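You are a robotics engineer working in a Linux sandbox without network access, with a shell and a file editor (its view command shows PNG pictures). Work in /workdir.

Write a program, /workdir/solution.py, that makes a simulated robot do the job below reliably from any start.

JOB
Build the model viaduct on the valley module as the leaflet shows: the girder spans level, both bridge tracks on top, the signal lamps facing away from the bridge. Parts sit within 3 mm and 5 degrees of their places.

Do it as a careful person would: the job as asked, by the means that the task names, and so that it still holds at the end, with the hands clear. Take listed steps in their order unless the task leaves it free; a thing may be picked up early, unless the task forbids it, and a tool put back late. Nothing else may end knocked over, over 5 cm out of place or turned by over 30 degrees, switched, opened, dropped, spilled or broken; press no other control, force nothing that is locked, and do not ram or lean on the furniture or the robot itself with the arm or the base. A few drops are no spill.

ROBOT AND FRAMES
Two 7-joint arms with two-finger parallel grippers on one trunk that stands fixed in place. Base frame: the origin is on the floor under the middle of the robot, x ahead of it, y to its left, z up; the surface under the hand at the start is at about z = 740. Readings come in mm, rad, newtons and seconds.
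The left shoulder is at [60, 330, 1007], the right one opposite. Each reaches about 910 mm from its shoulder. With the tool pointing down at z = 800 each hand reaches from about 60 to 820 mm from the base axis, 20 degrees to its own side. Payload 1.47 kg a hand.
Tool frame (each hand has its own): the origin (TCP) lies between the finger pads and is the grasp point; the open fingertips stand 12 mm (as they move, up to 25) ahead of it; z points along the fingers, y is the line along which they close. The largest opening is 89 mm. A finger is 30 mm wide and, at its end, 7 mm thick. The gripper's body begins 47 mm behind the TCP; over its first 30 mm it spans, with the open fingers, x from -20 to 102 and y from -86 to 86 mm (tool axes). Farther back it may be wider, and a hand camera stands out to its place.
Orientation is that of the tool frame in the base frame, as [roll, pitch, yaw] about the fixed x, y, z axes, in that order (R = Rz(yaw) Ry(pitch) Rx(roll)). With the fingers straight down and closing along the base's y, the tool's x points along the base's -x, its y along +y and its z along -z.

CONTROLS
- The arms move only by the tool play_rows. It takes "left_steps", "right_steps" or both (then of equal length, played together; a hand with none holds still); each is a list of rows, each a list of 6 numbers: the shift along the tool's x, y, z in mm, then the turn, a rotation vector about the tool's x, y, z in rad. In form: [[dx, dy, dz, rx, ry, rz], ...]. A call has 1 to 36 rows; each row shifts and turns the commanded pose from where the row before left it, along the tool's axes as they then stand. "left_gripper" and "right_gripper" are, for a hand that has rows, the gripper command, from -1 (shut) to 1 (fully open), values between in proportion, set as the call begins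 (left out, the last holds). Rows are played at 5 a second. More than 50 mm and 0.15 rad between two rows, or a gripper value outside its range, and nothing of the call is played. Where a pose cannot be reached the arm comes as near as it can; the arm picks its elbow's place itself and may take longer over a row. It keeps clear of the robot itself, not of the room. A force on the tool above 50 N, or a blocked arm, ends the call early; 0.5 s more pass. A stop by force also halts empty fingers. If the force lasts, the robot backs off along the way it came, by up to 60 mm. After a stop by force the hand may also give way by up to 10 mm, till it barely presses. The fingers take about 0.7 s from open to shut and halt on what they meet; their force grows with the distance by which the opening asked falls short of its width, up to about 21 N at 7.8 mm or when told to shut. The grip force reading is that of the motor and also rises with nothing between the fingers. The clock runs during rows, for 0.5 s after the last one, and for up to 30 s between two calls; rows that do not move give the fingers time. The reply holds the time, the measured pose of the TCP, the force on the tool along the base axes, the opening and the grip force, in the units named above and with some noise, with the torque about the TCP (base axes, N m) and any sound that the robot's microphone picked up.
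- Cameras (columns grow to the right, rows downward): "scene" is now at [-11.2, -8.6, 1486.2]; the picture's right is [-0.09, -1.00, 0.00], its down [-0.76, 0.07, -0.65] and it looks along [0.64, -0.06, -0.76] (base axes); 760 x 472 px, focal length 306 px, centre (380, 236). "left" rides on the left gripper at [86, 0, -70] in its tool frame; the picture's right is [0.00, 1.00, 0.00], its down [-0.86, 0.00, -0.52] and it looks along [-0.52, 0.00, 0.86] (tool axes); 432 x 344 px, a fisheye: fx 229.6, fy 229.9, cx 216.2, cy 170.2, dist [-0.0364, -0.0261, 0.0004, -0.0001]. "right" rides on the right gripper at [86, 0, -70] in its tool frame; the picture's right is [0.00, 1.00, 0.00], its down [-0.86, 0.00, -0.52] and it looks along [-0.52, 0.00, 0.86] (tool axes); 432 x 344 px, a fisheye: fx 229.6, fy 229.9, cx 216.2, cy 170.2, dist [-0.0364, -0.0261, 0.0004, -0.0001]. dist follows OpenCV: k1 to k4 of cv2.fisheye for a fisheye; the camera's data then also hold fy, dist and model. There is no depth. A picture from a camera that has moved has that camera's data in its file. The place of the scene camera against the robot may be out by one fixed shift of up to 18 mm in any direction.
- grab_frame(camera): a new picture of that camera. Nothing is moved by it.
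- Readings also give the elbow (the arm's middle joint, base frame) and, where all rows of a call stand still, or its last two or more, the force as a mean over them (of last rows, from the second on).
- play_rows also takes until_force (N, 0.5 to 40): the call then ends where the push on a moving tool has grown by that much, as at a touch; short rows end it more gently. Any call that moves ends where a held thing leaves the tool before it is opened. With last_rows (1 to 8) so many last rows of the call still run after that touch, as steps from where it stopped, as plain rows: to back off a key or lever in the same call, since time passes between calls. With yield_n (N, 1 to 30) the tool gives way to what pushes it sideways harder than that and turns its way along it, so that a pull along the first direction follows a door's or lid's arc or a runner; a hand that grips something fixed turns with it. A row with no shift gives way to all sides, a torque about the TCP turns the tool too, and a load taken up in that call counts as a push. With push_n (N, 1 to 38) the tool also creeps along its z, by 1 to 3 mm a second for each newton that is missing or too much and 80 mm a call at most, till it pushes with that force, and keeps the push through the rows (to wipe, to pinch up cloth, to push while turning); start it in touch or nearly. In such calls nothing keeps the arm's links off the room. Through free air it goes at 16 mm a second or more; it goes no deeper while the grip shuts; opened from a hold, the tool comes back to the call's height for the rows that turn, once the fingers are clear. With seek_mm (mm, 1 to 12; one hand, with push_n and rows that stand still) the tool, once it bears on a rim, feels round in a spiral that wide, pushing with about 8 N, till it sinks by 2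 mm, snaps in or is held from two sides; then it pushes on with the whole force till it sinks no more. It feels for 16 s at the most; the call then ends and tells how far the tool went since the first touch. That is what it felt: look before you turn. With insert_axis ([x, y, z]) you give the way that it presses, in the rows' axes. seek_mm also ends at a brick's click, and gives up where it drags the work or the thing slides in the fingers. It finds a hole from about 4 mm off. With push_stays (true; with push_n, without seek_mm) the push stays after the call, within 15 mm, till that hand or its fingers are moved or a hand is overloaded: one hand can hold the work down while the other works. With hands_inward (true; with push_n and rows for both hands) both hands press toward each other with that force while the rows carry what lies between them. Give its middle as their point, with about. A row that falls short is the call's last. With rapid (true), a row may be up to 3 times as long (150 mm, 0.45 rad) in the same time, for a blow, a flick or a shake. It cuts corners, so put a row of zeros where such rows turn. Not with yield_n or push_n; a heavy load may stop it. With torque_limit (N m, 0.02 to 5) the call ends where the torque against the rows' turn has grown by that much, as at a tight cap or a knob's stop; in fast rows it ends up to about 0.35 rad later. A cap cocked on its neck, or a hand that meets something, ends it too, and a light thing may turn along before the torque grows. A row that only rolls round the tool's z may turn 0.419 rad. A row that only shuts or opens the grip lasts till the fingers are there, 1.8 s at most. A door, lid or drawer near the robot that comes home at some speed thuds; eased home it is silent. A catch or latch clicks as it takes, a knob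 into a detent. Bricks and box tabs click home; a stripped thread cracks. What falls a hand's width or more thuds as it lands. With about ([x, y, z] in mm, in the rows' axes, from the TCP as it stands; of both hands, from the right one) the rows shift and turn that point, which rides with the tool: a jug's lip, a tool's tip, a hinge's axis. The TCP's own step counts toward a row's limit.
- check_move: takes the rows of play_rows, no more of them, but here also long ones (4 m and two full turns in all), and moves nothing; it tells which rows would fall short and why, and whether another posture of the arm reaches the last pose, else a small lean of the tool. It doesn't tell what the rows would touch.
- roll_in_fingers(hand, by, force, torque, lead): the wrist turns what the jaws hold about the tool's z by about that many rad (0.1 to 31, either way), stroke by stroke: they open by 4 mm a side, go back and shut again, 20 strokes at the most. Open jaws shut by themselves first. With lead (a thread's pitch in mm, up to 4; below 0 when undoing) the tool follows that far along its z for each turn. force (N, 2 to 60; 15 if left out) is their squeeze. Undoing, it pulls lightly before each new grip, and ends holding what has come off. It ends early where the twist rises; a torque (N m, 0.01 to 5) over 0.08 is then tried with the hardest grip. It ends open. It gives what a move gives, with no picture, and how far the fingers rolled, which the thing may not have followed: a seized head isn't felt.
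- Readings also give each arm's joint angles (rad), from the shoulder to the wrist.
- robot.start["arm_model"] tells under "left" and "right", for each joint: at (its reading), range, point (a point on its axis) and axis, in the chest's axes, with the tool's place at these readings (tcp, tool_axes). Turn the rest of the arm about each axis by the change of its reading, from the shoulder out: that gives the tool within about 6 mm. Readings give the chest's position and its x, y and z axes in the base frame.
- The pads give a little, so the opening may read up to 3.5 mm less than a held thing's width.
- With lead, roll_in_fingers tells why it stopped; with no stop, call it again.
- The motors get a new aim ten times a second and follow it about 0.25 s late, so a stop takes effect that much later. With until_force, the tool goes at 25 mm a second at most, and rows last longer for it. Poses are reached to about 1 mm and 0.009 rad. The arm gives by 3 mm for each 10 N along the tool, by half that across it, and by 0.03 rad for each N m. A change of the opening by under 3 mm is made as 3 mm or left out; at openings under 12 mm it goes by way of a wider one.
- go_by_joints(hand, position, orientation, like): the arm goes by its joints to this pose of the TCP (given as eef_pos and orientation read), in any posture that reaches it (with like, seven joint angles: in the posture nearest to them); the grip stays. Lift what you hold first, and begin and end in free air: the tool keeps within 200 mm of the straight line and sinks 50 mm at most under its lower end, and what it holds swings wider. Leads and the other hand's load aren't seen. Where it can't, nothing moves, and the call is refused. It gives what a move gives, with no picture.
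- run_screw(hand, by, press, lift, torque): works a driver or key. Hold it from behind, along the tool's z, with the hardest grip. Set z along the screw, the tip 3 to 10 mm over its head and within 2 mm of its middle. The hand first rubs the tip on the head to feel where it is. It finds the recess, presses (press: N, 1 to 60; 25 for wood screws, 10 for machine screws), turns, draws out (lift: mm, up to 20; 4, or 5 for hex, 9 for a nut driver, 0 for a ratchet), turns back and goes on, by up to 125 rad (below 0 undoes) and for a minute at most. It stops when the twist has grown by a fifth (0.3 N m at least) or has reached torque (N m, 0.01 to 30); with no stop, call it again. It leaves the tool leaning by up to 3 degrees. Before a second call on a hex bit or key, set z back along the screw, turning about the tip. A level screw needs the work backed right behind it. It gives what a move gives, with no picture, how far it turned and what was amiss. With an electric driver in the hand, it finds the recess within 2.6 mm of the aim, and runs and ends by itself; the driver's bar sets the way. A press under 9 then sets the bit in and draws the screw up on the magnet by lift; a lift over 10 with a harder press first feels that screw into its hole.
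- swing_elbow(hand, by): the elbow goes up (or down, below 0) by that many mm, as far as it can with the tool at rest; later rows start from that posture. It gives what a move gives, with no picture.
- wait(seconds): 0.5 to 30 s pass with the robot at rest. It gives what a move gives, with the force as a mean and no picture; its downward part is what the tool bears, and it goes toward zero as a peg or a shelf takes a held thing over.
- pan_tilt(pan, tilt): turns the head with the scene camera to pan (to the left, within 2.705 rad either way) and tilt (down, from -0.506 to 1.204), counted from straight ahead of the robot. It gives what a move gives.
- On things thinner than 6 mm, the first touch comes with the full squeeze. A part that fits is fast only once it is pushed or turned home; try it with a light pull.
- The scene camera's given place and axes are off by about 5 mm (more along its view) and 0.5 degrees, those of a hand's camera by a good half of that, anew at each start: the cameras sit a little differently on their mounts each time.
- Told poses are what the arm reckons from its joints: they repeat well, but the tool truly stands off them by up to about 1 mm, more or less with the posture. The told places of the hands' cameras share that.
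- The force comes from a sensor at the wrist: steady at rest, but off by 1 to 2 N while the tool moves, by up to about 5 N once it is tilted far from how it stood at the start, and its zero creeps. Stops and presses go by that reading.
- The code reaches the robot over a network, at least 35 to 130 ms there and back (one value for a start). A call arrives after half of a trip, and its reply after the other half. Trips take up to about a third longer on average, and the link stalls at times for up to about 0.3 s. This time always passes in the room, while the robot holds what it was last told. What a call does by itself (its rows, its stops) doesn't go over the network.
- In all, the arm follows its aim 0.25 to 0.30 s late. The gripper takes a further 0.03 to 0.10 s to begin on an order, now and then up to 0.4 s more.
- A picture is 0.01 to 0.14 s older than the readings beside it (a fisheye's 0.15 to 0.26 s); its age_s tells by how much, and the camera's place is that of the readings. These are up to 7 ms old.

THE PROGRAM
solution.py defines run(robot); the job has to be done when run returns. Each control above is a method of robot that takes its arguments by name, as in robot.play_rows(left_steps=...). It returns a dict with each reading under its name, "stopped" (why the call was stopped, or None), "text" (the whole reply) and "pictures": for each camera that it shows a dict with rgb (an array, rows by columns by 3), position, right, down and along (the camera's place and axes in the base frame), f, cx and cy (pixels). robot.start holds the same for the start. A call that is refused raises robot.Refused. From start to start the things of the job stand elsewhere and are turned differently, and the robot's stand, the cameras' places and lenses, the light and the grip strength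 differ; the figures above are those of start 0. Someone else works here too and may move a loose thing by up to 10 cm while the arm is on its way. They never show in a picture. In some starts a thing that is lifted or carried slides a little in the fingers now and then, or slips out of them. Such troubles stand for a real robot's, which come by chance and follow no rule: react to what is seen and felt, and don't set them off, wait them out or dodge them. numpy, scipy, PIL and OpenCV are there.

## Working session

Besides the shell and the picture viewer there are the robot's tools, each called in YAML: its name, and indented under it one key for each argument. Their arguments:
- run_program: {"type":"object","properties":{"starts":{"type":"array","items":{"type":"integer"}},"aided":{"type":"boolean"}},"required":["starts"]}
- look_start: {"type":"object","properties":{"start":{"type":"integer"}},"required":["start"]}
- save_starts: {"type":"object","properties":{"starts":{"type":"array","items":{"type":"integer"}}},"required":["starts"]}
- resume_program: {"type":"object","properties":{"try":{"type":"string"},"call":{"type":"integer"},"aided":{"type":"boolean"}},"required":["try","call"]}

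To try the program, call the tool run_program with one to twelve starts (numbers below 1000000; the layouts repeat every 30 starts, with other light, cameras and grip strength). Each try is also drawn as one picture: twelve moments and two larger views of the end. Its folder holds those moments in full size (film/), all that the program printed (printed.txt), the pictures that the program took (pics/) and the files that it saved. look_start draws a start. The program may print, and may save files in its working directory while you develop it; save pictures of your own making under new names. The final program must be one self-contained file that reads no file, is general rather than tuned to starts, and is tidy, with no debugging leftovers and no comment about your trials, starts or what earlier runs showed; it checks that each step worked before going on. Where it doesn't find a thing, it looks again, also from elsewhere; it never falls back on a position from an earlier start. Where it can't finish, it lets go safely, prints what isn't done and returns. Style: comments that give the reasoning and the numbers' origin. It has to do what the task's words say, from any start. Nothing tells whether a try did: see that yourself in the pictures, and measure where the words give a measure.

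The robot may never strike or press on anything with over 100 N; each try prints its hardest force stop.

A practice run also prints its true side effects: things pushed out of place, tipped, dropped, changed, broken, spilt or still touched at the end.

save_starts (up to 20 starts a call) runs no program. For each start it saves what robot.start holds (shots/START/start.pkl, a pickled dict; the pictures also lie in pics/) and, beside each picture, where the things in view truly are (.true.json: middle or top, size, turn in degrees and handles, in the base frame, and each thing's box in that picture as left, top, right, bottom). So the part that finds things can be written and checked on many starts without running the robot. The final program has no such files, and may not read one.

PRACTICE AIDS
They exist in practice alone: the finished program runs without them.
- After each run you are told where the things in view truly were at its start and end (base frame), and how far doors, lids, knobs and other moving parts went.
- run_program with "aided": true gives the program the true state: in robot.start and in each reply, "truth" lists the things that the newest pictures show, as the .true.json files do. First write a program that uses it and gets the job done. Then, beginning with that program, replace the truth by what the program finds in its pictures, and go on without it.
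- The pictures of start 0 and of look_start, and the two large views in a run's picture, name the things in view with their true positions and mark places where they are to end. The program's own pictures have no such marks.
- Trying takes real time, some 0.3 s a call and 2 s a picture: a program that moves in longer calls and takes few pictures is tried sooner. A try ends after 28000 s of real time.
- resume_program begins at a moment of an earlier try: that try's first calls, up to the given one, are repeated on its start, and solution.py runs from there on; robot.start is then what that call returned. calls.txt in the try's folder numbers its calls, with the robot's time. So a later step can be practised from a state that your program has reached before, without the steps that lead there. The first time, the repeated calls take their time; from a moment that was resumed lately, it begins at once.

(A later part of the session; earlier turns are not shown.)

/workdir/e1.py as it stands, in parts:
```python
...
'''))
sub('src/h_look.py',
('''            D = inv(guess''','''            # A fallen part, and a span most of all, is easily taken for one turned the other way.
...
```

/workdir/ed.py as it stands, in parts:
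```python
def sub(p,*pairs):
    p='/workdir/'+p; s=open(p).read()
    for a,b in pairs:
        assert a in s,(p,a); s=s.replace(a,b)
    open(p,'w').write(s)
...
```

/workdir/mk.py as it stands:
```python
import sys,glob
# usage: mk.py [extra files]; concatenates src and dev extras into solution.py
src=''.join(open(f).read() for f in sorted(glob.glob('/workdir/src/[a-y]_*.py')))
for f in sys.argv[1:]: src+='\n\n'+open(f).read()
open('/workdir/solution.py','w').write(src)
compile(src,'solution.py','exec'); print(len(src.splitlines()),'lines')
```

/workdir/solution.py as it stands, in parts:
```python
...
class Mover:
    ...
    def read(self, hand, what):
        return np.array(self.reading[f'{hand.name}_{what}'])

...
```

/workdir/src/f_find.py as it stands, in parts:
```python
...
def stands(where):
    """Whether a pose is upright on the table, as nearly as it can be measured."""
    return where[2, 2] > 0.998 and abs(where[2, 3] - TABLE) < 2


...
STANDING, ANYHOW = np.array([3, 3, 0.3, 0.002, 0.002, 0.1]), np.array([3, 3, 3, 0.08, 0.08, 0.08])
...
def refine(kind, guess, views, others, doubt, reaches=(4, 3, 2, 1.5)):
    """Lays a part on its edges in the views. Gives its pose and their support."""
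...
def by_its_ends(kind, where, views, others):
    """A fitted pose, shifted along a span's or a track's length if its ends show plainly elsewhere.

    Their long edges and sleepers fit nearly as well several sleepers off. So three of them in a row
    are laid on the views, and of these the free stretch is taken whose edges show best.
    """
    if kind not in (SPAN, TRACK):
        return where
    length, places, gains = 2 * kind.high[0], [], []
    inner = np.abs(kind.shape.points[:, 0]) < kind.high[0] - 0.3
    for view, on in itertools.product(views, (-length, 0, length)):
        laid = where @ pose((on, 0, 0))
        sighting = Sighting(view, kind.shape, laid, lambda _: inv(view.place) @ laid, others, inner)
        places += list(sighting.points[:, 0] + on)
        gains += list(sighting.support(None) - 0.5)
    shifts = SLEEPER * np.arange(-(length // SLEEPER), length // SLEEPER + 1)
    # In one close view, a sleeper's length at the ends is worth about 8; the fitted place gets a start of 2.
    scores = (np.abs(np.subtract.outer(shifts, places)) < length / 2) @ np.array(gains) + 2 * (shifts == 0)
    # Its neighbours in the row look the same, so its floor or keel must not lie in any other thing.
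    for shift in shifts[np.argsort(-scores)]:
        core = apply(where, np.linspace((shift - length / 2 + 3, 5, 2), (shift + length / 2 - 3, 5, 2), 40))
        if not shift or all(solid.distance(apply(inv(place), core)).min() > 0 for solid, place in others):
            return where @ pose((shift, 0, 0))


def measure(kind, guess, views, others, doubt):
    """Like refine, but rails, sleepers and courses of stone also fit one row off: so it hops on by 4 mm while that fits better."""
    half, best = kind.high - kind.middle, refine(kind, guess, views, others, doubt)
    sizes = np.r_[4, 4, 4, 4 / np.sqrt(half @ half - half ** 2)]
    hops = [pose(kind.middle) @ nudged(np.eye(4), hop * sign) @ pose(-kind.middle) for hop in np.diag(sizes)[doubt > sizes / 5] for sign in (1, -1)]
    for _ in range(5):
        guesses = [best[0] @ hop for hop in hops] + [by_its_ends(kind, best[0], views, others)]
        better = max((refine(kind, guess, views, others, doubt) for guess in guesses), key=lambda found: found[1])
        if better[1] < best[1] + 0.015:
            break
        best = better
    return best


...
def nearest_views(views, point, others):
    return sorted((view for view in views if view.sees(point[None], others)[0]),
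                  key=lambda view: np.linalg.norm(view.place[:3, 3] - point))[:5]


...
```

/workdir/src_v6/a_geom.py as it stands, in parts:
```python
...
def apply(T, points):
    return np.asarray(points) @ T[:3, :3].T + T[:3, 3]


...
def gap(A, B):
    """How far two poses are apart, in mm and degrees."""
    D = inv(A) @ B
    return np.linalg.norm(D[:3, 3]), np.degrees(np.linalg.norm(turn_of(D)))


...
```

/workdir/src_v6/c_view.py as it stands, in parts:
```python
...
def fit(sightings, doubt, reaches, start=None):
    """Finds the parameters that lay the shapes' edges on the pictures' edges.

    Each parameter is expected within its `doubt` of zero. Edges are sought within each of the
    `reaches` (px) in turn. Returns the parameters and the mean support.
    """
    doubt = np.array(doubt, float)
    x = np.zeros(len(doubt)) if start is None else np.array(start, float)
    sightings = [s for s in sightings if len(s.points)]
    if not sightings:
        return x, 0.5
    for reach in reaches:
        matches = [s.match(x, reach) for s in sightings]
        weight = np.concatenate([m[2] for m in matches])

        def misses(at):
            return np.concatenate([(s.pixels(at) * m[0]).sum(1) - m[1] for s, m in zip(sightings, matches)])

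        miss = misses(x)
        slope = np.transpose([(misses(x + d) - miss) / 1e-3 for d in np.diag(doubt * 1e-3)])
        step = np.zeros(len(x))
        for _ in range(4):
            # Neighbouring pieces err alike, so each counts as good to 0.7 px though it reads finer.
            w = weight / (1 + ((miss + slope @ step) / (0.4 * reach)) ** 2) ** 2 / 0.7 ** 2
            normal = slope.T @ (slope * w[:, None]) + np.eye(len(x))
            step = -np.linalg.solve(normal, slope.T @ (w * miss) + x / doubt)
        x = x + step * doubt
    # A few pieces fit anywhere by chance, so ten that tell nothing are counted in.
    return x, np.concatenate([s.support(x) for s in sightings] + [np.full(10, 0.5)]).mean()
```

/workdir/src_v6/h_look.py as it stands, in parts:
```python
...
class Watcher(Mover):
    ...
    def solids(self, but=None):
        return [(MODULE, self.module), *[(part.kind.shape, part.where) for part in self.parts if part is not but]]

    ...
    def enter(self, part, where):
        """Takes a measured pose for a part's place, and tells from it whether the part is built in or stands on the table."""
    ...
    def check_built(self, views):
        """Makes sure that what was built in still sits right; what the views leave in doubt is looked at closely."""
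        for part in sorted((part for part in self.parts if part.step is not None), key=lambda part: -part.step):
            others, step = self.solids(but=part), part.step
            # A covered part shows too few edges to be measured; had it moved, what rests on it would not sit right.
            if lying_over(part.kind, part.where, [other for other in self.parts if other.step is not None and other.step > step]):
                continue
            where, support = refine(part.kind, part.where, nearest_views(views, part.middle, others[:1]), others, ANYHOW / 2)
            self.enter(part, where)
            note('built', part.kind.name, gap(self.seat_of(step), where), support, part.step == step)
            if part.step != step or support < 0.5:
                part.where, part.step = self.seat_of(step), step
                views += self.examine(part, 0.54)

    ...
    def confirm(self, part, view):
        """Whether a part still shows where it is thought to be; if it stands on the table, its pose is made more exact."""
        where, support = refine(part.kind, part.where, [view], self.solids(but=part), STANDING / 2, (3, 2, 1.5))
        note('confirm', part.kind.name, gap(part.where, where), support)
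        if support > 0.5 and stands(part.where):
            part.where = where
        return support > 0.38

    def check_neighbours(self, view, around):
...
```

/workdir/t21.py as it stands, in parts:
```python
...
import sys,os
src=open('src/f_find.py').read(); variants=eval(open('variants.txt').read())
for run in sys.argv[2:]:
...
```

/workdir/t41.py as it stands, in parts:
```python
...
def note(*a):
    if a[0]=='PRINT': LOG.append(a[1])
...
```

```bash
cd /workdir && python3 - <<'EOF'
from ed import *
sub('src/f_find.py',
('''    # In one close view, a sleeper's length at the ends is worth about 8; the fitted place gets a start of 2.
    scores = (np.abs(np.subtract.outer(shifts, places)) < length / 2) @ np.array(gains) + 2 * (shifts == 0)
''','''    scores = (np.abs(np.subtract.outer(shifts, places)) < length / 2) @ np.array(gains)
    # In a close view one sleeper more or less is worth about 8. Another stretch has to win by 2, and not by being unseen.
    scores[shifts == 0] = scores[shifts == 0].clip(0) + 2
'''),
('''    """Like refine, but rails, sleepers and courses of stone also fit one row off: so it hops on by 4 mm while that fits better."""
''','''    """Like refine, but rails, sleepers and courses of stone also fit rows off: so it hops on, by 4 mm or to its ends, while that fits better."""
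'''),
('    for _ in range(5):\n        guesses','    for _ in range(4):\n        guesses'))
sub('src/h_look.py',
('''        """Whether a part still shows where it is thought to be; if it stands on the table, its pose is made more exact."""
        where, support = refine(part.kind, part.where, [view], self.solids(but=part), STANDING / 2, (3, 2, 1.5))
        note('confirm', part.kind.name, gap(part.where, where), support)
        if support > 0.5 and stands(part.where):
            part.where = where
        return support > 0.38
''','''        """Whether a part still shows where it is thought to be, within a sleeper; if it is upright, its pose is made more exact."""
        where, support = measure(part.kind, part.where, [view], self.solids(but=part), STANDING / 2)
        note('confirm', part.kind.name, gap(part.where, where), support)
        there = support > 0.38 and np.linalg.norm(apply(where, part.kind.middle) - part.middle) < SLEEPER + 1
        if there and support > 0.5 and where[2, 2] > 0.99:
            part.where = where
        return there
'''),
('''            where, support = refine(part.kind, part.where, nearest_views(views, part.middle, others[:1]), others, ANYHOW / 2)
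            self.enter(part, where)
''','''            near = nearest_views(views, part.middle, others[:1])
            where, support = refine(part.kind, part.where, near, others, ANYHOW / 2)
            self.enter(part, by_its_ends(part.kind, where, near, others))
'''))
EOF
cat src/g_plan.py; cat src/d_room.py
```

```text
# ---------------------------------------------------------------- choosing hands and grips

# `onset` is the tool's pose in the part's frame as the fingers shut, `tool` once they have squared the part up.
Grip = collections.namedtuple('Grip', 'onset tool width opening cost')
Move = collections.namedtuple('Move', 'cost part hand grip goal seated', defaults=[None] * 5)

CARRY = 115     # the tallest part stands 100 mm high


class Part:
    def __init__(self, kind, where):
        self.kind = kind
        self.where = where      # while it is held: where it was taken from
        self.step = None        # the step of the leaflet that it fulfils

    @property
    def middle(self):
        return apply(self.where, self.kind.middle)


@functools.lru_cache(None)
def grips_from(kind, up, spare):
    """The ways to take a part that has this side up: by each pair of faces, the camera on either side, the hand leaning or not."""
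    found, up = [], unit(np.array(up))
    for faces, side in itertools.product(kind.spares if spare else kind.faces, (1, -1)):
        if abs(faces.across @ up) > 0.6:
            continue
        along = unit(np.cross(up, faces.across * side))
        plumb = pose_along((0, 0, 0), [along, faces.across * side, np.cross(along, faces.across * side)])
        pad = np.array([(a, 0, fingertip(faces.width) - b) for a in range(-15, 16) for b in range(36)])
        skew = pose(faces.bearing, up * np.radians(faces.swivel)) @ turn_x(faces.tip) @ inv(pose(faces.bearing))
        # The lower fingertip stays 1.5 mm above what the part lies on.
        most = ((faces.bearing - kind.corners) @ up).max() - 1.5 - abs(faces.across @ up) * (faces.width / 2 + 12)
        depths = [(min(faces.depth, most), 0)] + [(5, 1.5)] * int(up[2] < 1 and min(faces.depth, most) > 8)
        for (depth, dearer), lean in itertools.product(depths, (0, 10, -10, 20, -20, 30, -30, 45, -45, 60, -60)):
            if depth < 2.5:
                continue
            points = apply(turn_y(lean), pad)
            bears = points[np.abs(points[:, 2].max() - depth - points[:, 2]) < 1.5].mean(0)
            tool = pose(faces.bearing) @ plumb @ pose((-bears[0], 0, depth - points[:, 2].max())) @ turn_y(lean)
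            if kind.shape.distance(apply(tool, gripper_cloud(round(faces.width + 1), -30))).min() < -0.1:
                continue
            # 7 mm of play on each side is ample; 4 mm gets in beside a close neighbour; a tilted part needs more.
            for play, tighter in ((7 + 20 * abs(faces.across @ up), 0), (4, 0.8)):
                opening = round(faces.width + 2 * play + 30 * np.radians(abs(faces.swivel)))
                if 14 <= opening <= 88:
                    found.append(Grip(skew @ tool, tool, faces.width, opening, faces.cost + dearer + tighter))
    return found


def grips(kind, where, spare=False):
    """The grips that suit a part as it lies, and those that suit it upright."""
    ups = [(0, 0, 1)] + [tuple(where[2, :3].round(2))] * int(where[2, 2] < 0.999)
    return [grip for up in ups for grip in grips_from(kind, up, spare)]


def touches(kind, where):
    """The ways to set the shut fingertips 3 mm over the upper side of a part, as grips of no width."""
    points, normals, _, _ = kind.shape.skin(4.0)
    # Pressed near its rim, a part tips up or slips out from under the fingers.
    inner = np.abs(points - kind.middle) < 0.7 * (kind.high - kind.middle)
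    points = apply(where, points[(normals @ where[2, :3] > 0.7) & (inner.sum(1) >= 2)])
    points, found = np.random.default_rng(0).permutation(points)[:30], []
    leans = [np.eye(4), *[turn(degrees) for turn in (turn_y, turn_x) for degrees in (20, -20, 35, -35, 50, -50)]]
    for heading, lean in itertools.product(range(0, 360, 30), leans):
        # Together the tips are 30 by 14 mm; leaning, they touch with their lowest edge.
        edge = np.r_[np.sign(lean[2, :2].round(3)) * (15, 7), fingertip(0)]
        for point in points:
            tool = inv(where) @ pose(point + 3 * Z) @ turn_z(heading) @ DOWN @ lean @ pose(-edge)
            # Drawn by a point far from its middle, a part swings round.
            found.append(Grip(tool, tool, 0, 0, np.linalg.norm((point - apply(where, kind.middle))[:2]) / 30))
    return found


def from_above(tools):
    """Whether the hand leans by 65 degrees at most, and its closing line by 35."""
    return (tools[..., 2, 2] < -0.42) & (np.abs(tools[..., 2, 1]) < 0.58)


def release_opening(grip):
    """4 mm of play on each side. Under 12 mm the fingers would go by way of a wider opening."""
    return round(max(14, grip.width + 8))


def approach_height(kind, where):
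    """How far above its place a carried part arrives: over the standing parts, and on the module over its banks."""
    height = height_of(kind.cloud, where)
    return CARRY if height < 5 else max(35, 142 - height)


def lying_over(kind, where, parts):
    """The parts that are in the way of lifting a part from a pose or lowering it there."""
    points, normals, _, _ = kind.shape.skin(3.0)
    # Pins and girders reach up to 5.5 mm into what rests on them.
    points = apply(where, points[normals @ where[2, :3] < -0.5]) + (0, 0, 6.5)
    return [part for part in parts if part.kind.shape.hides(
        apply(inv(part.where), points[0] + 1e4 * Z), apply(inv(part.where), points), -0.5).sum() > 1]


def cheapest(moves):
    return min([Move(np.inf), *moves], key=lambda move: move.cost)


class Planner:
    """Prices the ways to move a part. Tight room, a stretched arm, a leaning hand and a poor view cost more.

    When it is `bold`, it also uses the spare grips and reaches in among the other kits' small things.
    """

    def __init__(self, world, part, without=(), bold=False):
        self.world, self.hands, self.module, self.part, self.kind = world, world.hands, world.module, part, part.kind
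        self.without = (part, *without)
        others = [other for other in world.parts if other not in self.without]
        self.relief = relief_of(self.module, others)
        self.at_hand = relief_of(self.module, others, TALL_THINGS) if bold else self.relief
        if holder := next((hand for hand in self.hands if hand.part is part), None):
            self.grips = [holder.grip._replace(tool=inv(holder.hold))]
            self.fetch = np.array([[0 if hand is holder else np.inf] for hand in self.hands])
            self.level = len(self.kind.rests) - 1
        else:
            # What lies partly under a leaflet can't be lifted, and what the pads turn needs room to turn.
            covered = overlap(self.kind, part.where, [(Solid(TALL_THINGS), self.module)]) > 6
            buried = self.relief.buried(self.kind.cloud, part.where)
            self.grips, self.fetch = self.usable([grip for grip in grips(self.kind, part.where, bold) if not covered and self.relief.buried(
                self.kind.cloud, part.where @ grip.onset @ inv(grip.tool)) <= buried])
            self.level = np.argmax([max(rest[2, :3] @ part.where[2, :3] for rest in rests) for rests in self.kind.rests])
        self.tools = np.reshape([grip.tool for grip in self.grips], (-1, 4, 4))

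    def usable(self, options):
        """Those of the grips with which a hand can come down on the part, cheapest first, and their costs."""
        where, itself = self.part.where, Relief(self.module, [(self.kind.shape, self.part.where)])
        costs = self.access(options, where, True, relief=self.at_hand)
        for g, (failed, opening) in itertools.product(np.flatnonzero(np.isfinite(costs).any(0)), self.world.failures):
            # What has failed is likely to fail again, and so is what is much like it.
            shift, turn = gap(where @ options[g].onset, failed)
            costs[:, g] += 6 * (shift < 10 and turn < 15) + 2 * (shift < 80 and (opening == 0) == (options[g].opening == 0))
        best = [g for g in np.argsort(costs.min(0)) if np.isfinite(costs[:, g].min())
                and itself.room(gripper_cloud(options[g].opening), where @ options[g].onset)[0] >= 0]
        return [options[g] for g in best], costs[:, best]

    def access(self, options, where, picking, seated=False, relief=None):
        """What it costs each hand to take or leave the part at a pose with each grip; infinite where it can't."""
        costs = np.full((len(self.hands), len(options)), np.inf)
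        tools = where @ np.reshape([grip.onset if picking else grip.tool for grip in options], (-1, 4, 4))
        clouds = [gripper_cloud(grip.opening if picking else release_opening(grip)) for grip in options]
        rooms = np.array([(relief or self.relief).room(cloud, tool, floor=1)[0] if from_above(tool) or not grip.width else -1
                          for grip, cloud, tool in zip(options, clouds, tools)])
        free = np.flatnonzero(rooms >= 2)
        if not len(free):
            return costs
        raised = tools[free]
        raised[:, 2, 3] += [max(40, CARRY - height_of(clouds[g], tools[g])) for g in free] if picking else approach_height(self.kind, where)
        for hand, row in zip(self.hands, costs):
            joints = hand.inverse(np.r_[tools[free], raised]).reshape(2, -1, 7)
            row[free] = np.where(np.abs(joints[0] - joints[1]).max(1) < 1,
                                 np.maximum(0, (1.1 - joints[..., 3].min(0)) / 0.4) ** 2 + 0.6 * np.abs(joints[..., 2]).max(0), np.inf)
            for end in hand.dead_ends:
                row += 6 * ((np.linalg.norm((tools - end)[:, :2, 3], axis=1) < 30) & (np.abs(tools - end)[:, :3, :3].max((1, 2)) < 0.3))
        for g in np.flatnonzero(np.isfinite(costs).any(0)):
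            costs[:, g] += (4 / rooms[g]) ** 2 + 2 * np.arccos(-tools[g, 2, 2].clip(-1, 1)) ** 2 + options[g].cost * picking
            if seated:
                costs[:, g] += 3 / (3 + self.foot_in_view(where @ pose((0, 0, self.kind.pauses[-1])), options[g]))
        return costs

    def foot_in_view(self, where, grip):
        """How many pieces of the edges of the part's foot the hand's own camera sees."""
        eye = (grip.tool @ MOUNT)[:3, 3]
        foot = self.kind.rough.points[self.kind.rough.facing(eye) & (self.kind.rough.points[:, 2] < 11)]
        return (~MODULE.hides(apply(inv(self.module) @ where, eye), apply(inv(self.module) @ where, foot), 0)).sum() if len(foot) else 0

    def to(self, goal, seated):
        """The cheapest single move to a pose."""
        usable = np.flatnonzero(from_above(goal @ self.tools))[:100]
        costs = self.fetch[:, usable] + self.access([self.grips[g] for g in usable], goal, False, seated)
        return cheapest(Move(cost, self.part, self.hands[h], self.grips[usable[g]], goal, seated) for (h, g), cost in np.ndenumerate(costs))

    def overhangs(self, where):
        return apply(self.relief.back @ where, self.kind.cloud)[:, 0].min() < TABLE_TOP[0][0] + 12

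    def spots(self, rest, avoid):
        """Poses on the bare table with room all round.

        Those straight ahead of the robot, where both hands reach well, come first; but not those by the
        table's edge, where a part that slips would fall to the floor.
        """
        rest = pose((0, 0, -apply(rest, self.kind.cloud)[:, 2].min())) @ pose(-apply(rest, self.kind.middle) * (1, 1, 0)) @ rest
        places = [self.module @ pose((x, y, 0)) for x in range(-185, 120, 25) for y in range(-360, 361, 40)]
        for place in sorted(places, key=lambda place: np.linalg.norm(place[:2, 3] - (450, 0)) + 4 * max(0, self.module[0, 3] - 130 - place[0, 3])):
            if all(np.linalg.norm(place[:2, 3] - point[:2]) > 150 for point in avoid):
                for spot in (place @ turn_z(degrees) @ rest for degrees in range(0, 360, 45)):
                    if not self.overhangs(spot) and self.relief.room(self.kind.cloud, spot)[0] == Relief.MOST:
                        yield spot

    def by_way_of(self, rest, goals, seated, avoid):
        """The first of two moves that bring the part to one of the goals, with it lying so on the table in between."""
        options = [grip for grip in grips(self.kind, rest) if grip.cost < 2.1 and from_above(rest @ grip.onset)]
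        arrive = np.min([self.access(options, goal, False, seated) for goal in goals], 0) if goals else np.zeros((2, len(options)))
        order = np.argsort(arrive.min(0) + [grip.cost for grip in options])[:40]
        options, arrive, best = [options[g] for g in order], arrive[:, order], Move(np.inf)
        if not from_above(rest @ self.tools).any() or np.isinf(arrive).all():
            return best
        for count, spot in enumerate(itertools.islice(self.spots(rest, avoid), 320)):
            first = self.to(spot, False)
            if first.cost < best.cost:
                best = cheapest([best, first._replace(cost=first.cost + (self.access(options, spot, True) + arrive).min())])
            if best.cost < self.fetch.min() + arrive.min() + 0.5 + count / 10:
                break
        return best

    def to_table(self, seats=(), avoid=()):
        """A move to the table that brings the part nearer to a seat: upright if it can be, else lying more handily than now."""
        goals = list(seats)
        for level, rests in enumerate(self.kind.rests[:self.level + 1]):
            best = cheapest(self.by_way_of(rest, goals, level == 0, avoid) for rest in rests)
            if np.isfinite(best.cost):
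                break
            goals = [spot for rest in rests for spot in itertools.islice(self.spots(rest, avoid), 0, 120, 7)]
        return best

    def drag(self):
        """A move that slides a low part, under the shut fingertips, to where it can be gripped so much better that this pays."""
        where, cloud, moves = self.part.where, self.kind.cloud, []
        worthwhile = np.ptp(apply(where, cloud)[:, 2]) < 50 and self.fetch.min(initial=np.inf) > 3
        options, start = self.usable(touches(self.kind, where) if worthwhile else [])
        options, start, buried = options[:120], start[:, :120], self.relief.buried(cloud, where)
        for degrees in range(0, 360, 30) if options else ():
            costs = start
            for length in range(20, 141, 20):
                goal = shifted(where, turn_z(degrees)[:3, 0] * length)
                costs = np.maximum(costs, self.access(options, goal, True, relief=self.at_hand))
                if self.relief.buried(cloud, goal) > buried or self.overhangs(goal) or np.isinf(costs.min()):
                    break
                if length % 40 == 20 and self.relief.buried(cloud, goal) == 0:
                    h, g = np.unravel_index(costs.argmin(), costs.shape)
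                    onward = Planner(self.world, Part(self.kind, goal), self.without).fetch.min(initial=np.inf)
                    moves.append(Move(3 + costs[h, g] + length / 100 + onward, self.part, self.hands[h], options[g], goal, False))
        return cheapest(move for move in moves if move.cost < self.fetch.min(initial=np.inf))

    def toward(self, seat):
        """The next move toward a seat: straight there, unless the part lies fallen or a new grip would do much better."""
        seats = [seat @ turn_z(degrees) for degrees in self.kind.turns]
        move = cheapest(self.to(goal, True) for goal in seats if self.level == 0)
        if move.cost > 3 and self.grips:
            relay = self.to_table(seats)
            # A makeshift grip is worse for seating than for setting down.
            if np.isinf(move.cost) or relay.cost + 1 < move.cost + move.grip.cost:
                return relay
        return move


# ---------------------------------------------------------------- free room and reach

class Relief:
    """The bench as a map of heights in 1 mm cells. What clears it there also clears it on the way down."""

    CORNER, CELLS, MOST = np.array([-290, -700]), np.array([520, 1400]), 12

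    def __init__(self, module, solids):
        self.back = inv(module)
        # The bare table is left out, as the fingertips have to come within a millimetre or two of it.
        heights = np.full(self.CELLS, -50, np.int16)
        for solid, where in solids:
            self.add(heights, Solid(apply(self.back @ where, solid.blocks)))
        self.grown = [heights]
        for step in range(self.MOST):
            brush = cv2.getStructuringElement((cv2.MORPH_RECT, cv2.MORPH_CROSS)[step % 2], (3, 3))
            self.grown.append(cv2.dilate(self.grown[-1], brush) + 1)
        self.grown = np.array(self.grown).reshape(self.MOST + 1, -1)

    def add(self, heights, solid):
        for corners, normals, offsets in zip(solid.blocks, solid.normals, solid.offsets):
            low, high = [np.clip(c[:2] - self.CORNER, 0, self.CELLS).astype(int) for c in (corners.min(0), corners.max(0) + 2)]
            x, y = np.ogrid[low[0]:high[0], low[1]:high[1]]
            top, bottom = np.inf, -np.inf
            for (nx, ny, nz), offset in zip(normals, offsets):
                z = (offset + 0.3 - nx * (x + self.CORNER[0]) - ny * (y + self.CORNER[1])) / (nz if abs(nz) > 1e-6 else 1e-6)
                top, bottom = (top, np.maximum(bottom, z)) if nz < -1e-6 else (np.minimum(top, z), bottom)
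            patch = heights[low[0]:high[0], low[1]:high[1]]
            patch[:] = np.where(top >= bottom, np.maximum(patch, top), patch)

    def cells(self, points):
        return np.clip(points[..., :2] - self.CORNER + 0.5, 0, self.CELLS - 1).astype(int) @ (self.CELLS[1], 1)

    def heights(self, points):
        """The heights at places in the module's frame."""
        return self.grown[2, self.cells(points)].clip(0)

    def buried(self, cloud, where):
        """How many points of a cloud at a pose lie more than 2 mm under the surface."""
        points = apply(self.back @ where, cloud)
        return (points[:, 2] + 2 < self.grown[0, self.cells(points)]).sum()

    def room(self, cloud, poses, floor=-np.inf):
        """For each pose the mm between the cloud and the nearest thing, up to MOST.

        It is -1 where they meet, or where the cloud comes nearer to the table than `floor`.
        """
        rooms = []
        for where in np.reshape(poses, (-1, 4, 4)):
            points = apply(self.back @ where, cloud)
            cell = self.cells(points)
            near = points[:, 2] <= self.grown[-1, cell]
            rooms.append((points[near, 2] > self.grown[:, cell[near]]).all(1).sum() * (points[:, 2].min() >= floor) - 1)
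        return np.array(rooms)


def relief_of(module, parts, bench=BENCH):
    return Relief(module, [(MODULE, module), (Solid(bench), module), *[(part.kind.shape, part.where) for part in parts]])


class Arm:
    """An arm's joints, as the start's arm model gives them."""

    def __init__(self, start, name):
        model = start['arm_model'][name]
        chest = pose_along(start['chest position'], start['chest axes'])
        self.zero, self.limits = np.array(model['at']), np.array(model['range'])
        self.points, self.axes = apply(chest, model['point']), unit(np.array(model['axis']) @ chest[:3, :3].T)
        self.tool = chest @ pose_along(model['tcp'], model['tool_axes'])
        self.shoulder = self.points[0]

    def forward(self, joints):
        """For rows of joint angles: the tool's poses, and each joint's point and axis."""
        T, step = np.tile(np.eye(4), (2, len(joints), 1, 1))
        points, axes = [], []
        for point, axis, angles in zip(self.points, self.axes, np.transpose(joints - self.zero)):
            points.append(T[:, :3, :3] @ point + T[:, :3, 3])
            axes.append(T[:, :3, :3] @ axis)
            step[:, :3, :3] = Rotation.from_rotvec(np.outer(angles, axis)).as_matrix()
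            step[:, :3, 3] = point - step[:, :3, :3] @ point
            T = T @ step
        return T @ self.tool, np.stack(points, 1), np.stack(axes, 1)

    def inverse(self, poses, roll=None):
        """Joint angles with the elbow up for each pose; NaN where it is out of easy reach.

        The last joint only rolls the tool, so five joints are solved for the tool's place and
        pointing, and the third stays put. Its other values are tried where that fails. With a `roll`
        the last joint has that angle, however the tool then faces.
        """
        poses = np.reshape(poses, (-1, 4, 4))
        found, free = np.full((len(poses), 7), np.nan), [0, 1, 3, 4, 5]
        for swivel in (0.0, 0.5, -0.5):
            todo = np.isnan(found[:, 0])
            goal = poses[todo]
            q = np.tile([0, 0.4, swivel, 1.6, 0, 1.2, 0], (len(goal), 1))
            out = goal[:, :3, 3] - self.shoulder
            q[:, 0] = np.arctan2(out[:, 1], out[:, 0]) * np.sign(self.axes[0, 2]) - swivel / 2
            for _ in range(14):
                T, points, axes = self.forward(q)
                tcp, pointing = T[:, None, :3, 3], T[:, None, :3, 2]
                miss = np.c_[(goal[:, :3, 3] - tcp[:, 0]) / 300, goal[:, :3, 2] - pointing[:, 0]]
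                slope = np.concatenate([np.cross(axes, tcp - points) / 300, np.cross(axes, pointing)], 2)[:, free]
                step = np.linalg.solve(slope @ slope.transpose(0, 2, 1) + 1e-4 * np.eye(5), slope @ miss[..., None])[..., 0]
                q[:, free] += step / np.maximum(1, np.abs(step).max(1, keepdims=True) / 0.5)
            q[:, 6] = np.arctan2((np.cross(T[:, :3, 0], goal[:, :3, 0]) * axes[:, 6]).sum(1), (T[:, :3, 0] * goal[:, :3, 0]).sum(1))
            q[:, 6] = q[:, 6] if roll is None else roll
            good = (np.abs(miss).max(1) < 2e-3) & ((q > self.limits[:, 0] + 0.1) & (q < self.limits[:, 1] - 0.1)).all(1)
            # The elbow is straight at 0.4 rad and the arm follows rows badly near there.
            good &= q[:, 3] > 0.72
            found[np.flatnonzero(todo)[good]] = q[good]
            if good.all():
                break
        return found
```

```bash
cd /workdir && python3 mk.py x_dev.py && python3 -c "import ast;ast.parse(open('solution.py').read())"
```

```text
2111 lines
```

run_program:
  starts: [100,110,111,112,113,114,115,116,117,118]

```text
start 100: the program ran to its end; ended at 1060 s after 663 calls; force stops 0; side effects: none; picture: runs/047_start100/film.png
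truly, at the start (base frame, mm): short stone pier middle [602.0, -392.0, 774.0], turned -7.0 degrees; tall stone pier middle [786.0, 202.0, 790.0], turned -117.0 degrees; medium stone pier middle [695.0, 217.0, 782.0], turned -112.0 degrees; stone abutment middle [590.0, 203.0, 770.0], turned 123.0 degrees; bridge track middle [485.0, 28.0, 745.0], turned -99.0 degrees; track signal middle [503.0, 176.0, 781.0], turned 147.0 degrees; stone abutment middle [713.0, -360.0, 770.0], turned 93.0 degrees; bridge track middle [476.0, -178.0, 745.0], turned -88.0 degrees; track signal middle [459.0, -317.0, 781.0], turned -168.0 degrees; girder span middle [559.0, 80.0, 750.0], turned -90.0 degrees; girder span middle [547.0, -30.0, 750.0], turned -90.0 degrees; girder span middle [536.0, -147.0, 750.0], turned 92.0 degrees; girder span middle [512.0, -404.0, 750.0], turned 45.0 degrees; green plug middle [478.0, -540.0, 746.0], turned -90.0 degrees; green lead middle [365.0, -569.0, 743.0]; green plug middle [478.0, -598.0, 746.0], turned -90.0 degrees
truly, at the end (base frame, mm): short stone pier middle [647.0, -2.0, 820.0], turned -90.0 degrees; tall stone pier middle [647.0, -90.0, 804.0], turned -90.0 degrees; medium stone pier middle [647.0, -178.0, 812.0], turned -90.0 degrees; stone abutment middle [647.0, 86.0, 842.0], turned 90.0 degrees; bridge track middle [648.0, -1.0, 868.0], turned -90.0 degrees; track signal middle [614.0, 119.0, 909.0], turned 90.0 degrees; stone abutment middle [647.0, -266.0, 842.0], turned -90.0 degrees; bridge track middle [647.0, -179.0, 868.0], turned -90.0 degrees; track signal middle [680.0, -299.0, 909.0], turned -91.0 degrees; girder span middle [647.0, 42.0, 858.0], turned -90.0 degrees; girder span middle [647.0, -46.0, 858.0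], turned -90.0 degrees; girder span middle [647.0, -134.0, 858.0], turned 90.0 degrees; girder span middle [647.0, -222.0, 858.0], turned 90.0 degrees; green lead middle [365.0, -569.0, 743.0]; green plug middle [478.0, -540.0, 746.0], turned -90.0 degrees; wheelset middle [530.0, 457.0, 754.0], turned -90.0 degrees
the girder span slipped out of the fingers

start 110: the program ran to its end; ended at 927 s after 590 calls; force stops 0; side effects: none; picture: runs/047_start110/film.png
truly, at the start (base frame, mm): short stone pier middle [660.0, -324.0, 774.0], turned -74.0 degrees; tall stone pier middle [517.0, 251.0, 790.0], turned -10.0 degrees; medium stone pier middle [597.0, 306.0, 782.0], turned 140.0 degrees; stone abutment middle [545.0, 141.0, 770.0], turned -21.0 degrees; bridge track middle [468.0, 68.0, 745.0], turned -93.0 degrees; track signal middle [517.0, 84.0, 781.0], turned 150.0 degrees; stone abutment middle [478.0, -389.0, 770.0], turned 16.0 degrees; bridge track middle [467.0, -167.0, 745.0], turned -95.0 degrees; track signal middle [475.0, -325.0, 781.0], turned 172.0 degrees; girder span middle [681.0, 262.0, 750.0], turned -26.0 degrees; girder span middle [540.0, -61.0, 750.0], turned 103.0 degrees; girder span middle [602.0, -395.0, 750.0], turned 176.0 degrees; girder span middle [540.0, -305.0, 750.0], turned -106.0 degrees; valley module middle [647.0, -40.0, 808.0], turned -90.0 degrees; green plug middle [478.0, -490.0, 746.0], turned -90.0 degrees
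truly, at the end (base frame, mm): short stone pier middle [647.0, 47.0, 820.0], turned -90.0 degrees; tall stone pier middle [647.0, -40.0, 804.0], turned 90.0 degrees; medium stone pier middle [647.0, -129.0, 812.0], turned -90.0 degrees; stone abutment middle [647.0, 136.0, 842.0], turned 90.0 degrees; bridge track middle [647.0, 48.0, 868.0], turned -91.0 degrees; track signal middle [614.0, 169.0, 909.0], turned 89.0 degrees; stone abutment middle [647.0, -216.0, 842.0], turned -90.0 degrees; bridge track middle [648.0, -129.0, 868.0], turned -90.0 degrees; track signal middle [680.0, -250.0, 909.0], turned -91.0 degrees; girder span middle [647.0, 91.0, 858.0], turned -90.0 degrees; girder span middle [647.0, 3.0, 858.0], turned -90.0 degrees; girder span middle [647.0, -172.0, 858.0], turned 90.0 degrees; girder span middle [647.0, -84.0, 858.0], turned -90.0 degrees; green lead middle [364.0, -519.0, 743.0]; green plug middle [478.0, -490.0, 746.0], turned -90.0 degrees; green plug middle [478.0, -548.0, 746.0], turned -90.0 degrees

start 111: the program ran to its end; ended at 1336 s after 828 calls; force stops 0; side effects: none; picture: runs/047_start111/film.png
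truly, at the start (base frame, mm): short stone pier middle [592.0, -304.0, 774.0], turned 5.0 degrees; tall stone pier middle [687.0, 215.0, 790.0], turned -88.0 degrees; medium stone pier middle [616.0, 234.0, 782.0], turned -48.0 degrees; stone abutment middle [508.0, -54.0, 770.0], turned -38.0 degrees; bridge track middle [456.0, 75.0, 745.0], turned -90.0 degrees; track signal middle [512.0, 244.0, 781.0], turned 144.0 degrees; stone abutment middle [542.0, -325.0, 770.0], turned 178.0 degrees; bridge track middle [437.0, -139.0, 745.0], turned -92.0 degrees; track signal middle [505.0, -339.0, 781.0], turned 180.0 degrees; girder span middle [728.0, 304.0, 750.0], turned -26.0 degrees; girder span middle [531.0, 305.0, 750.0], turned -160.0 degrees; girder span middle [710.0, -344.0, 750.0], turned -141.0 degrees; girder span middle [500.0, -173.0, 750.0], turned -91.0 degrees; valley module middle [597.0, -40.0, 808.0], turned -90.0 degrees; wheelset middle [480.0, 374.0, 754.0], turned -90.0 degrees; green plug middle [428.0, -490.0, 746.0], turned -90.0 degrees
truly, at the end (base frame, mm): short stone pier middle [597.0, 48.0, 820.0], turned -90.0 degrees; tall stone pier middle [597.0, -40.0, 804.0], turned -90.0 degrees; medium stone pier middle [597.0, -128.0, 812.0], turned 90.0 degrees; stone abutment middle [597.0, 136.0, 842.0], turned 90.0 degrees; bridge track middle [597.0, 49.0, 868.0], turned -90.0 degrees; track signal middle [564.0, 169.0, 909.0], turned 89.0 degrees; stone abutment middle [597.0, -216.0, 842.0], turned -90.0 degrees; bridge track middle [597.0, -129.0, 868.0], turned -90.0 degrees; track signal middle [630.0, -249.0, 909.0], turned -90.0 degrees; girder span middle [597.0, 4.0, 858.0], turned -90.0 degrees; girder span middle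 [597.0, 92.0, 858.0], turned -90.0 degrees; girder span middle [597.0, -172.0, 858.0], turned -90.0 degrees; girder span middle [597.0, -84.0, 858.0], turned -90.0 degrees; green lead middle [314.0, -519.0, 743.0]; green plug middle [428.0, -490.0, 746.0], turned -90.0 degrees; green plug middle [428.0, -548.0, 746.0], turned -90.0 degrees
the short pier slipped out of the fingers
the girder span has been moved
the bridge track slipped out of the fingers

start 112: the program ran to its end; ended at 960 s after 624 calls; force stops 0; side effects: none; picture: runs/047_start112/film.png
truly, at the start (base frame, mm): short stone pier middle [662.0, -422.0, 774.0], turned 52.0 degrees; tall stone pier middle [507.0, 144.0, 790.0], turned 48.0 degrees; medium stone pier middle [650.0, 194.0, 782.0], turned 29.0 degrees; stone abutment middle [566.0, 142.0, 770.0], turned -175.0 degrees; bridge track middle [458.0, -42.0, 745.0], turned -89.0 degrees; track signal middle [511.0, 47.0, 781.0], turned 174.0 degrees; stone abutment middle [592.0, -438.0, 770.0], turned -98.0 degrees; bridge track middle [477.0, -237.0, 745.0], turned -98.0 degrees; track signal middle [457.0, -352.0, 781.0], turned 170.0 degrees; girder span middle [559.0, 43.0, 750.0], turned -87.0 degrees; girder span middle [518.0, -79.0, 750.0], turned -87.0 degrees; girder span middle [543.0, -264.0, 750.0], turned -93.0 degrees; girder span middle [492.0, -463.0, 750.0], turned 52.0 degrees; valley module middle [647.0, -140.0, 808.0], turned -90.0 degrees; green plug middle [478.0, -590.0, 746.0], turned -90.0 degrees; viaduct leaflet middle [782.0, -140.0, 885.0], turned -90.0 degrees
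truly, at the end (base frame, mm): short stone pier middle [647.0, -53.0, 820.0], turned 90.0 degrees; tall stone pier middle [647.0, -140.0, 804.0], turned 90.0 degrees; medium stone pier middle [647.0, -228.0, 812.0], turned -90.0 degrees; stone abutment middle [647.0, 36.0, 842.0], turned 90.0 degrees; bridge track middle [648.0, -52.0, 868.0], turned -90.0 degrees; track signal middle [614.0, 69.0, 909.0], turned 89.0 degrees; stone abutment middle [647.0, -316.0, 842.0], turned -90.0 degrees; bridge track middle [647.0, -229.0, 868.0], turned -90.0 degrees; track signal middle [680.0, -349.0, 909.0], turned -90.0 degrees; girder span middle [648.0, -9.0, 858.0], turned -90.0 degrees; girder span middle [648.0, -96.0, 858.0], turned -90.0 degrees; girder span middle [647.0, -184.0, 858.0], turned -90.0 degrees; girder span middle [647.0, -272.0, 858.0], turned 90.0 degrees; green lead middle [364.0, -619.0, 743.0]; green plug middle [478.0, -590.0, 746.0], turned -90.0 degrees; wheelset middle [530.0, 406.0, 754.0], turned -90.0 degrees

start 113: the program ran to its end; ended at 1225 s after 732 calls; force stops 0; side effects: none; picture: runs/047_start113/film.png
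truly, at the start (base frame, mm): short stone pier middle [581.0, -381.0, 774.0], turned -76.0 degrees; tall stone pier middle [545.0, 295.0, 790.0], turned 150.0 degrees; medium stone pier middle [618.0, 217.0, 782.0], turned -96.0 degrees; stone abutment middle [463.0, 282.0, 770.0], turned -28.0 degrees; bridge track middle [485.0, 70.0, 745.0], turned -98.0 degrees; track signal middle [545.0, 113.0, 781.0], turned -156.0 degrees; stone abutment middle [803.0, -325.0, 770.0], turned -127.0 degrees; bridge track middle [487.0, -130.0, 745.0], turned -89.0 degrees; track signal middle [484.0, -296.0, 781.0], turned 170.0 degrees; girder span middle [559.0, 189.0, 750.0], turned -78.0 degrees; girder span middle [543.0, 33.0, 750.0], turned -91.0 degrees; girder span middle [555.0, -106.0, 750.0], turned -95.0 degrees; girder span middle [559.0, -234.0, 750.0], turned -93.0 degrees; green plug middle [478.0, -490.0, 746.0], turned -90.0 degrees; green plug middle [478.0, -548.0, 746.0], turned -90.0 degrees; valley module middle [647.0, -40.0, 808.0], turned -90.0 degrees
truly, at the end (base frame, mm): short stone pier middle [647.0, 48.0, 820.0], turned 90.0 degrees; tall stone pier middle [647.0, -40.0, 804.0], turned -90.0 degrees; medium stone pier middle [647.0, -128.0, 812.0], turned -90.0 degrees; stone abutment middle [647.0, 136.0, 842.0], turned 90.0 degrees; bridge track middle [648.0, 49.0, 868.0], turned -90.0 degrees; track signal middle [614.0, 169.0, 909.0], turned 90.0 degrees; stone abutment middle [647.0, -216.0, 842.0], turned -90.0 degrees; bridge track middle [648.0, -129.0, 868.0], turned -90.0 degrees; track signal middle [680.0, -249.0, 909.0], turned -90.0 degrees; girder span middle [647.0, 92.0, 858.0], turned -90.0 degrees; girder span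 middle [648.0, 4.0, 858.0], turned -90.0 degrees; girder span middle [648.0, -84.0, 858.0], turned -90.0 degrees; girder span middle [647.0, -172.0, 858.0], turned -90.0 degrees; green lead middle [365.0, -519.0, 743.0]; green plug middle [478.0, -490.0, 746.0], turned -90.0 degrees; green plug middle [478.0, -548.0, 746.0], turned -90.0 degrees
the abutment slipped out of the fingers
the girder span has been moved

start 114: the program ran to its end; ended at 1068 s after 649 calls; force stops 0; side effects: none; picture: runs/047_start114/film.png
truly, at the start (base frame, mm): short stone pier middle [426.0, -361.0, 774.0], turned -57.0 degrees; tall stone pier middle [507.0, 215.0, 790.0], turned 13.0 degrees; medium stone pier middle [722.0, 300.0, 782.0], turned -94.0 degrees; stone abutment middle [491.0, 156.0, 770.0], turned -170.0 degrees; bridge track middle [419.0, 65.0, 745.0], turned 91.0 degrees; track signal middle [522.0, 105.0, 781.0], turned -177.0 degrees; stone abutment middle [602.0, -376.0, 770.0], turned -64.0 degrees; bridge track middle [440.0, -146.0, 745.0], turned -95.0 degrees; track signal middle [420.0, -301.0, 781.0], turned 154.0 degrees; girder span middle [522.0, 300.0, 750.0], turned 25.0 degrees; girder span middle [501.0, 21.0, 750.0], turned 72.0 degrees; girder span middle [508.0, -149.0, 750.0], turned -91.0 degrees; girder span middle [526.0, -332.0, 750.0], turned 72.0 degrees; valley module middle [597.0, -40.0, 808.0], turned -90.0 degrees; viaduct leaflet middle [732.0, -40.0, 885.0], turned -90.0 degrees; wheelset middle [480.0, 374.0, 754.0], turned -90.0 degrees
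truly, at the end (base frame, mm): short stone pier middle [597.0, 48.0, 820.0], turned -90.0 degrees; tall stone pier middle [597.0, -40.0, 804.0], turned 90.0 degrees; medium stone pier middle [597.0, -128.0, 812.0], turned -90.0 degrees; stone abutment middle [597.0, 136.0, 842.0], turned 90.0 degrees; bridge track middle [597.0, 49.0, 868.0], turned 90.0 degrees; track signal middle [564.0, 169.0, 909.0], turned 91.0 degrees; stone abutment middle [597.0, -217.0, 842.0], turned -90.0 degrees; bridge track middle [597.0, -129.0, 868.0], turned -90.0 degrees; track signal middle [630.0, -249.0, 909.0], turned -88.0 degrees; girder span middle [597.0, 92.0, 858.0], turned 90.0 degrees; girder span middle [597.0, 4.0, 858.0], turned 90.0 degrees; girder span middle [597.0, -84.0, 858.0], turned -90.0 degrees; girder span middle [597.0, -172.0, 858.0], turned 90.0 degrees; green lead middle [314.0, -519.0, 743.0]; green plug middle [428.0, -490.0, 746.0], turned -90.0 degrees; green plug middle [428.0, -548.0, 746.0], turned -90.0 degrees
the bridge track has been moved

start 115: the program ran to its end; ended at 985 s after 619 calls; force stops 0; side effects: none; picture: runs/047_start115/film.png
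truly, at the start (base frame, mm): short stone pier middle [546.0, -180.0, 774.0], turned -125.0 degrees; tall stone pier middle [700.0, 255.0, 790.0], turned -12.0 degrees; medium stone pier middle [549.0, 192.0, 782.0], turned 102.0 degrees; stone abutment middle [586.0, 307.0, 770.0], turned -35.0 degrees; bridge track middle [493.0, 58.0, 745.0], turned -92.0 degrees; track signal middle [551.0, 147.0, 781.0], turned -156.0 degrees; stone abutment middle [525.0, -390.0, 770.0], turned -44.0 degrees; bridge track middle [475.0, -144.0, 745.0], turned -84.0 degrees; track signal middle [462.0, -296.0, 781.0], turned -156.0 degrees; girder span middle [772.0, 323.0, 750.0], turned 170.0 degrees; girder span middle [550.0, 43.0, 750.0], turned -89.0 degrees; girder span middle [691.0, -375.0, 750.0], turned -56.0 degrees; girder span middle [537.0, -317.0, 750.0], turned 180.0 degrees; valley module middle [647.0, -40.0, 808.0], turned -90.0 degrees; viaduct leaflet middle [782.0, -40.0, 885.0], turned -90.0 degrees; green plug middle [478.0, -490.0, 746.0], turned -90.0 degrees
truly, at the end (base frame, mm): short stone pier middle [647.0, 48.0, 820.0], turned -90.0 degrees; tall stone pier middle [647.0, -40.0, 804.0], turned -90.0 degrees; medium stone pier middle [647.0, -128.0, 812.0], turned 90.0 degrees; stone abutment middle [647.0, 136.0, 842.0], turned 90.0 degrees; bridge track middle [647.0, 48.0, 868.0], turned -90.0 degrees; track signal middle [614.0, 169.0, 909.0], turned 88.0 degrees; stone abutment middle [647.0, -216.0, 842.0], turned -90.0 degrees; bridge track middle [647.0, -129.0, 868.0], turned -90.0 degrees; track signal middle [680.0, -249.0, 909.0], turned -91.0 degrees; girder span middle [647.0, 92.0, 858.0], turned -90.0 degrees; girder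 span middle [647.0, 4.0, 858.0], turned -90.0 degrees; girder span middle [647.0, -172.0, 858.0], turned -90.0 degrees; girder span middle [647.0, -84.0, 858.0], turned -90.0 degrees; green lead middle [364.0, -519.0, 743.0]; green plug middle [478.0, -490.0, 746.0], turned -90.0 degrees; green plug middle [478.0, -548.0, 746.0], turned -90.0 degrees
the girder span has been moved

start 116: the program ran to its end; ended at 955 s after 625 calls; force stops 0; side effects: none; picture: runs/047_start116/film.png
truly, at the start (base frame, mm): short stone pier middle [650.0, -331.0, 774.0], turned 98.0 degrees; tall stone pier middle [567.0, 256.0, 790.0], turned -132.0 degrees; medium stone pier middle [739.0, 222.0, 782.0], turned 158.0 degrees; stone abutment middle [636.0, 270.0, 770.0], turned 132.0 degrees; bridge track middle [468.0, 60.0, 745.0], turned -88.0 degrees; track signal middle [509.0, 176.0, 781.0], turned 172.0 degrees; stone abutment middle [585.0, -362.0, 770.0], turned -128.0 degrees; bridge track middle [481.0, -140.0, 745.0], turned -91.0 degrees; track signal middle [456.0, -276.0, 781.0], turned -154.0 degrees; girder span middle [556.0, 138.0, 750.0], turned -83.0 degrees; girder span middle [554.0, 0.0, 750.0], turned -90.0 degrees; girder span middle [545.0, -229.0, 750.0], turned -116.0 degrees; girder span middle [497.0, -361.0, 750.0], turned -99.0 degrees; valley module middle [647.0, -40.0, 808.0], turned -90.0 degrees; green plug middle [478.0, -490.0, 746.0], turned -90.0 degrees
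truly, at the end (base frame, mm): short stone pier middle [647.0, 47.0, 820.0], turned 90.0 degrees; tall stone pier middle [647.0, -41.0, 804.0], turned -90.0 degrees; medium stone pier middle [647.0, -129.0, 812.0], turned 90.0 degrees; stone abutment middle [647.0, 136.0, 842.0], turned 90.0 degrees; bridge track middle [648.0, 49.0, 868.0], turned -90.0 degrees; track signal middle [614.0, 169.0, 909.0], turned 90.0 degrees; stone abutment middle [647.0, -217.0, 842.0], turned -90.0 degrees; bridge track middle [648.0, -129.0, 868.0], turned -90.0 degrees; track signal middle [680.0, -249.0, 909.0], turned -91.0 degrees; girder span middle [648.0, 92.0, 858.0], turned -90.0 degrees; girder span middle [647.0, 3.0, 858.0], turned -90.0 degrees; girder span middle [647.0, -84.0, 858.0], turned -90.0 degrees; girder span middle [647.0, -172.0, 858.0], turned -90.0 degrees; green lead middle [364.0, -519.0, 743.0]; green plug middle [478.0, -490.0, 746.0], turned -90.0 degrees; green plug middle [478.0, -548.0, 746.0], turned -90.0 degrees

start 117: the program ran to its end; ended at 1077 s after 646 calls; force stops 0; side effects: none; picture: runs/047_start117/film.png
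truly, at the start (base frame, mm): short stone pier middle [620.0, -375.0, 774.0], turned -65.0 degrees; tall stone pier middle [711.0, 244.0, 790.0], turned -123.0 degrees; medium stone pier middle [620.0, 235.0, 782.0], turned -67.0 degrees; stone abutment middle [489.0, 253.0, 770.0], turned -46.0 degrees; bridge track middle [477.0, 78.0, 745.0], turned -89.0 degrees; track signal middle [465.0, 199.0, 781.0], turned -161.0 degrees; stone abutment middle [540.0, -273.0, 770.0], turned -177.0 degrees; bridge track middle [492.0, -133.0, 745.0], turned -99.0 degrees; track signal middle [544.0, -345.0, 781.0], turned 170.0 degrees; girder span middle [530.0, 165.0, 750.0], turned -85.0 degrees; girder span middle [545.0, 30.0, 750.0], turned -96.0 degrees; girder span middle [557.0, -173.0, 750.0], turned -83.0 degrees; girder span middle [486.0, -349.0, 750.0], turned -75.0 degrees; valley module middle [647.0, -40.0, 808.0], turned -90.0 degrees; wheelset middle [530.0, 374.0, 754.0], turned -90.0 degrees; wheelset middle [530.0, 418.0, 754.0], turned -90.0 degrees
truly, at the end (base frame, mm): short stone pier middle [647.0, 48.0, 820.0], turned 90.0 degrees; tall stone pier middle [647.0, -40.0, 804.0], turned -90.0 degrees; medium stone pier middle [647.0, -129.0, 812.0], turned -90.0 degrees; stone abutment middle [647.0, 136.0, 842.0], turned 90.0 degrees; bridge track middle [648.0, 48.0, 868.0], turned -90.0 degrees; track signal middle [614.0, 169.0, 909.0], turned 89.0 degrees; stone abutment middle [647.0, -216.0, 842.0], turned -90.0 degrees; bridge track middle [648.0, -129.0, 868.0], turned -90.0 degrees; track signal middle [680.0, -249.0, 909.0], turned -90.0 degrees; girder span middle [647.0, 92.0, 858.0], turned -90.0 degrees; girder span middle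 [647.0, 4.0, 858.0], turned -90.0 degrees; girder span middle [647.0, -84.0, 858.0], turned -90.0 degrees; girder span middle [647.0, -172.0, 858.0], turned -90.0 degrees; green lead middle [364.0, -519.0, 743.0]; green plug middle [478.0, -490.0, 746.0], turned -90.0 degrees; green plug middle [478.0, -548.0, 746.0], turned -90.0 degrees
the girder span slipped out of the fingers

start 118: the program ran to its end; ended at 821 s after 543 calls; force stops 0; side effects: none; picture: runs/047_start118/film.png
truly, at the start (base frame, mm): short stone pier middle [550.0, -244.0, 774.0], turned -102.0 degrees; tall stone pier middle [545.0, 141.0, 790.0], turned -133.0 degrees; medium stone pier middle [748.0, 218.0, 782.0], turned 100.0 degrees; stone abutment middle [710.0, 174.0, 770.0], turned 88.0 degrees; bridge track middle [477.0, 14.0, 745.0], turned -90.0 degrees; track signal middle [537.0, 199.0, 781.0], turned 161.0 degrees; stone abutment middle [559.0, -359.0, 770.0], turned 25.0 degrees; bridge track middle [471.0, -180.0, 745.0], turned -92.0 degrees; track signal middle [482.0, -330.0, 781.0], turned 173.0 degrees; girder span middle [627.0, 218.0, 750.0], turned 153.0 degrees; girder span middle [549.0, 33.0, 750.0], turned -106.0 degrees; girder span middle [546.0, -152.0, 750.0], turned -72.0 degrees; girder span middle [477.0, -413.0, 750.0], turned 78.0 degrees; wheelset middle [530.0, 456.0, 754.0], turned -90.0 degrees; underframe middle [525.0, 640.0, 746.0], turned -90.0 degrees; wheelset middle [530.0, 411.0, 754.0], turned -90.0 degrees
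truly, at the end (base frame, mm): short stone pier middle [647.0, -2.0, 820.0], turned 90.0 degrees; tall stone pier middle [647.0, -90.0, 804.0], turned -90.0 degrees; medium stone pier middle [647.0, -179.0, 812.0], turned 90.0 degrees; stone abutment middle [647.0, 85.0, 842.0], turned 90.0 degrees; bridge track middle [647.0, -2.0, 868.0], turned -90.0 degrees; track signal middle [614.0, 118.0, 909.0], turned 90.0 degrees; stone abutment middle [647.0, -266.0, 842.0], turned -90.0 degrees; bridge track middle [647.0, -178.0, 868.0], turned -90.0 degrees; track signal middle [680.0, -299.0, 909.0], turned -90.0 degrees; girder span middle [648.0, 42.0, 858.0], turned 90.0 degrees; girder span middle [647.0, -46.0, 858.0], turned -90.0 degrees; girder span middle [647.0, -134.0, 858.0], turned -90.0 degrees; girder span middle [647.0, -222.0, 858.0], turned 90.0 degrees; green lead middle [364.0, -569.0, 743.0]; green plug middle [478.0, -540.0, 746.0], turned -90.0 degrees; wheelset middle [530.0, 456.0, 754.0], turned -90.0 degrees
```

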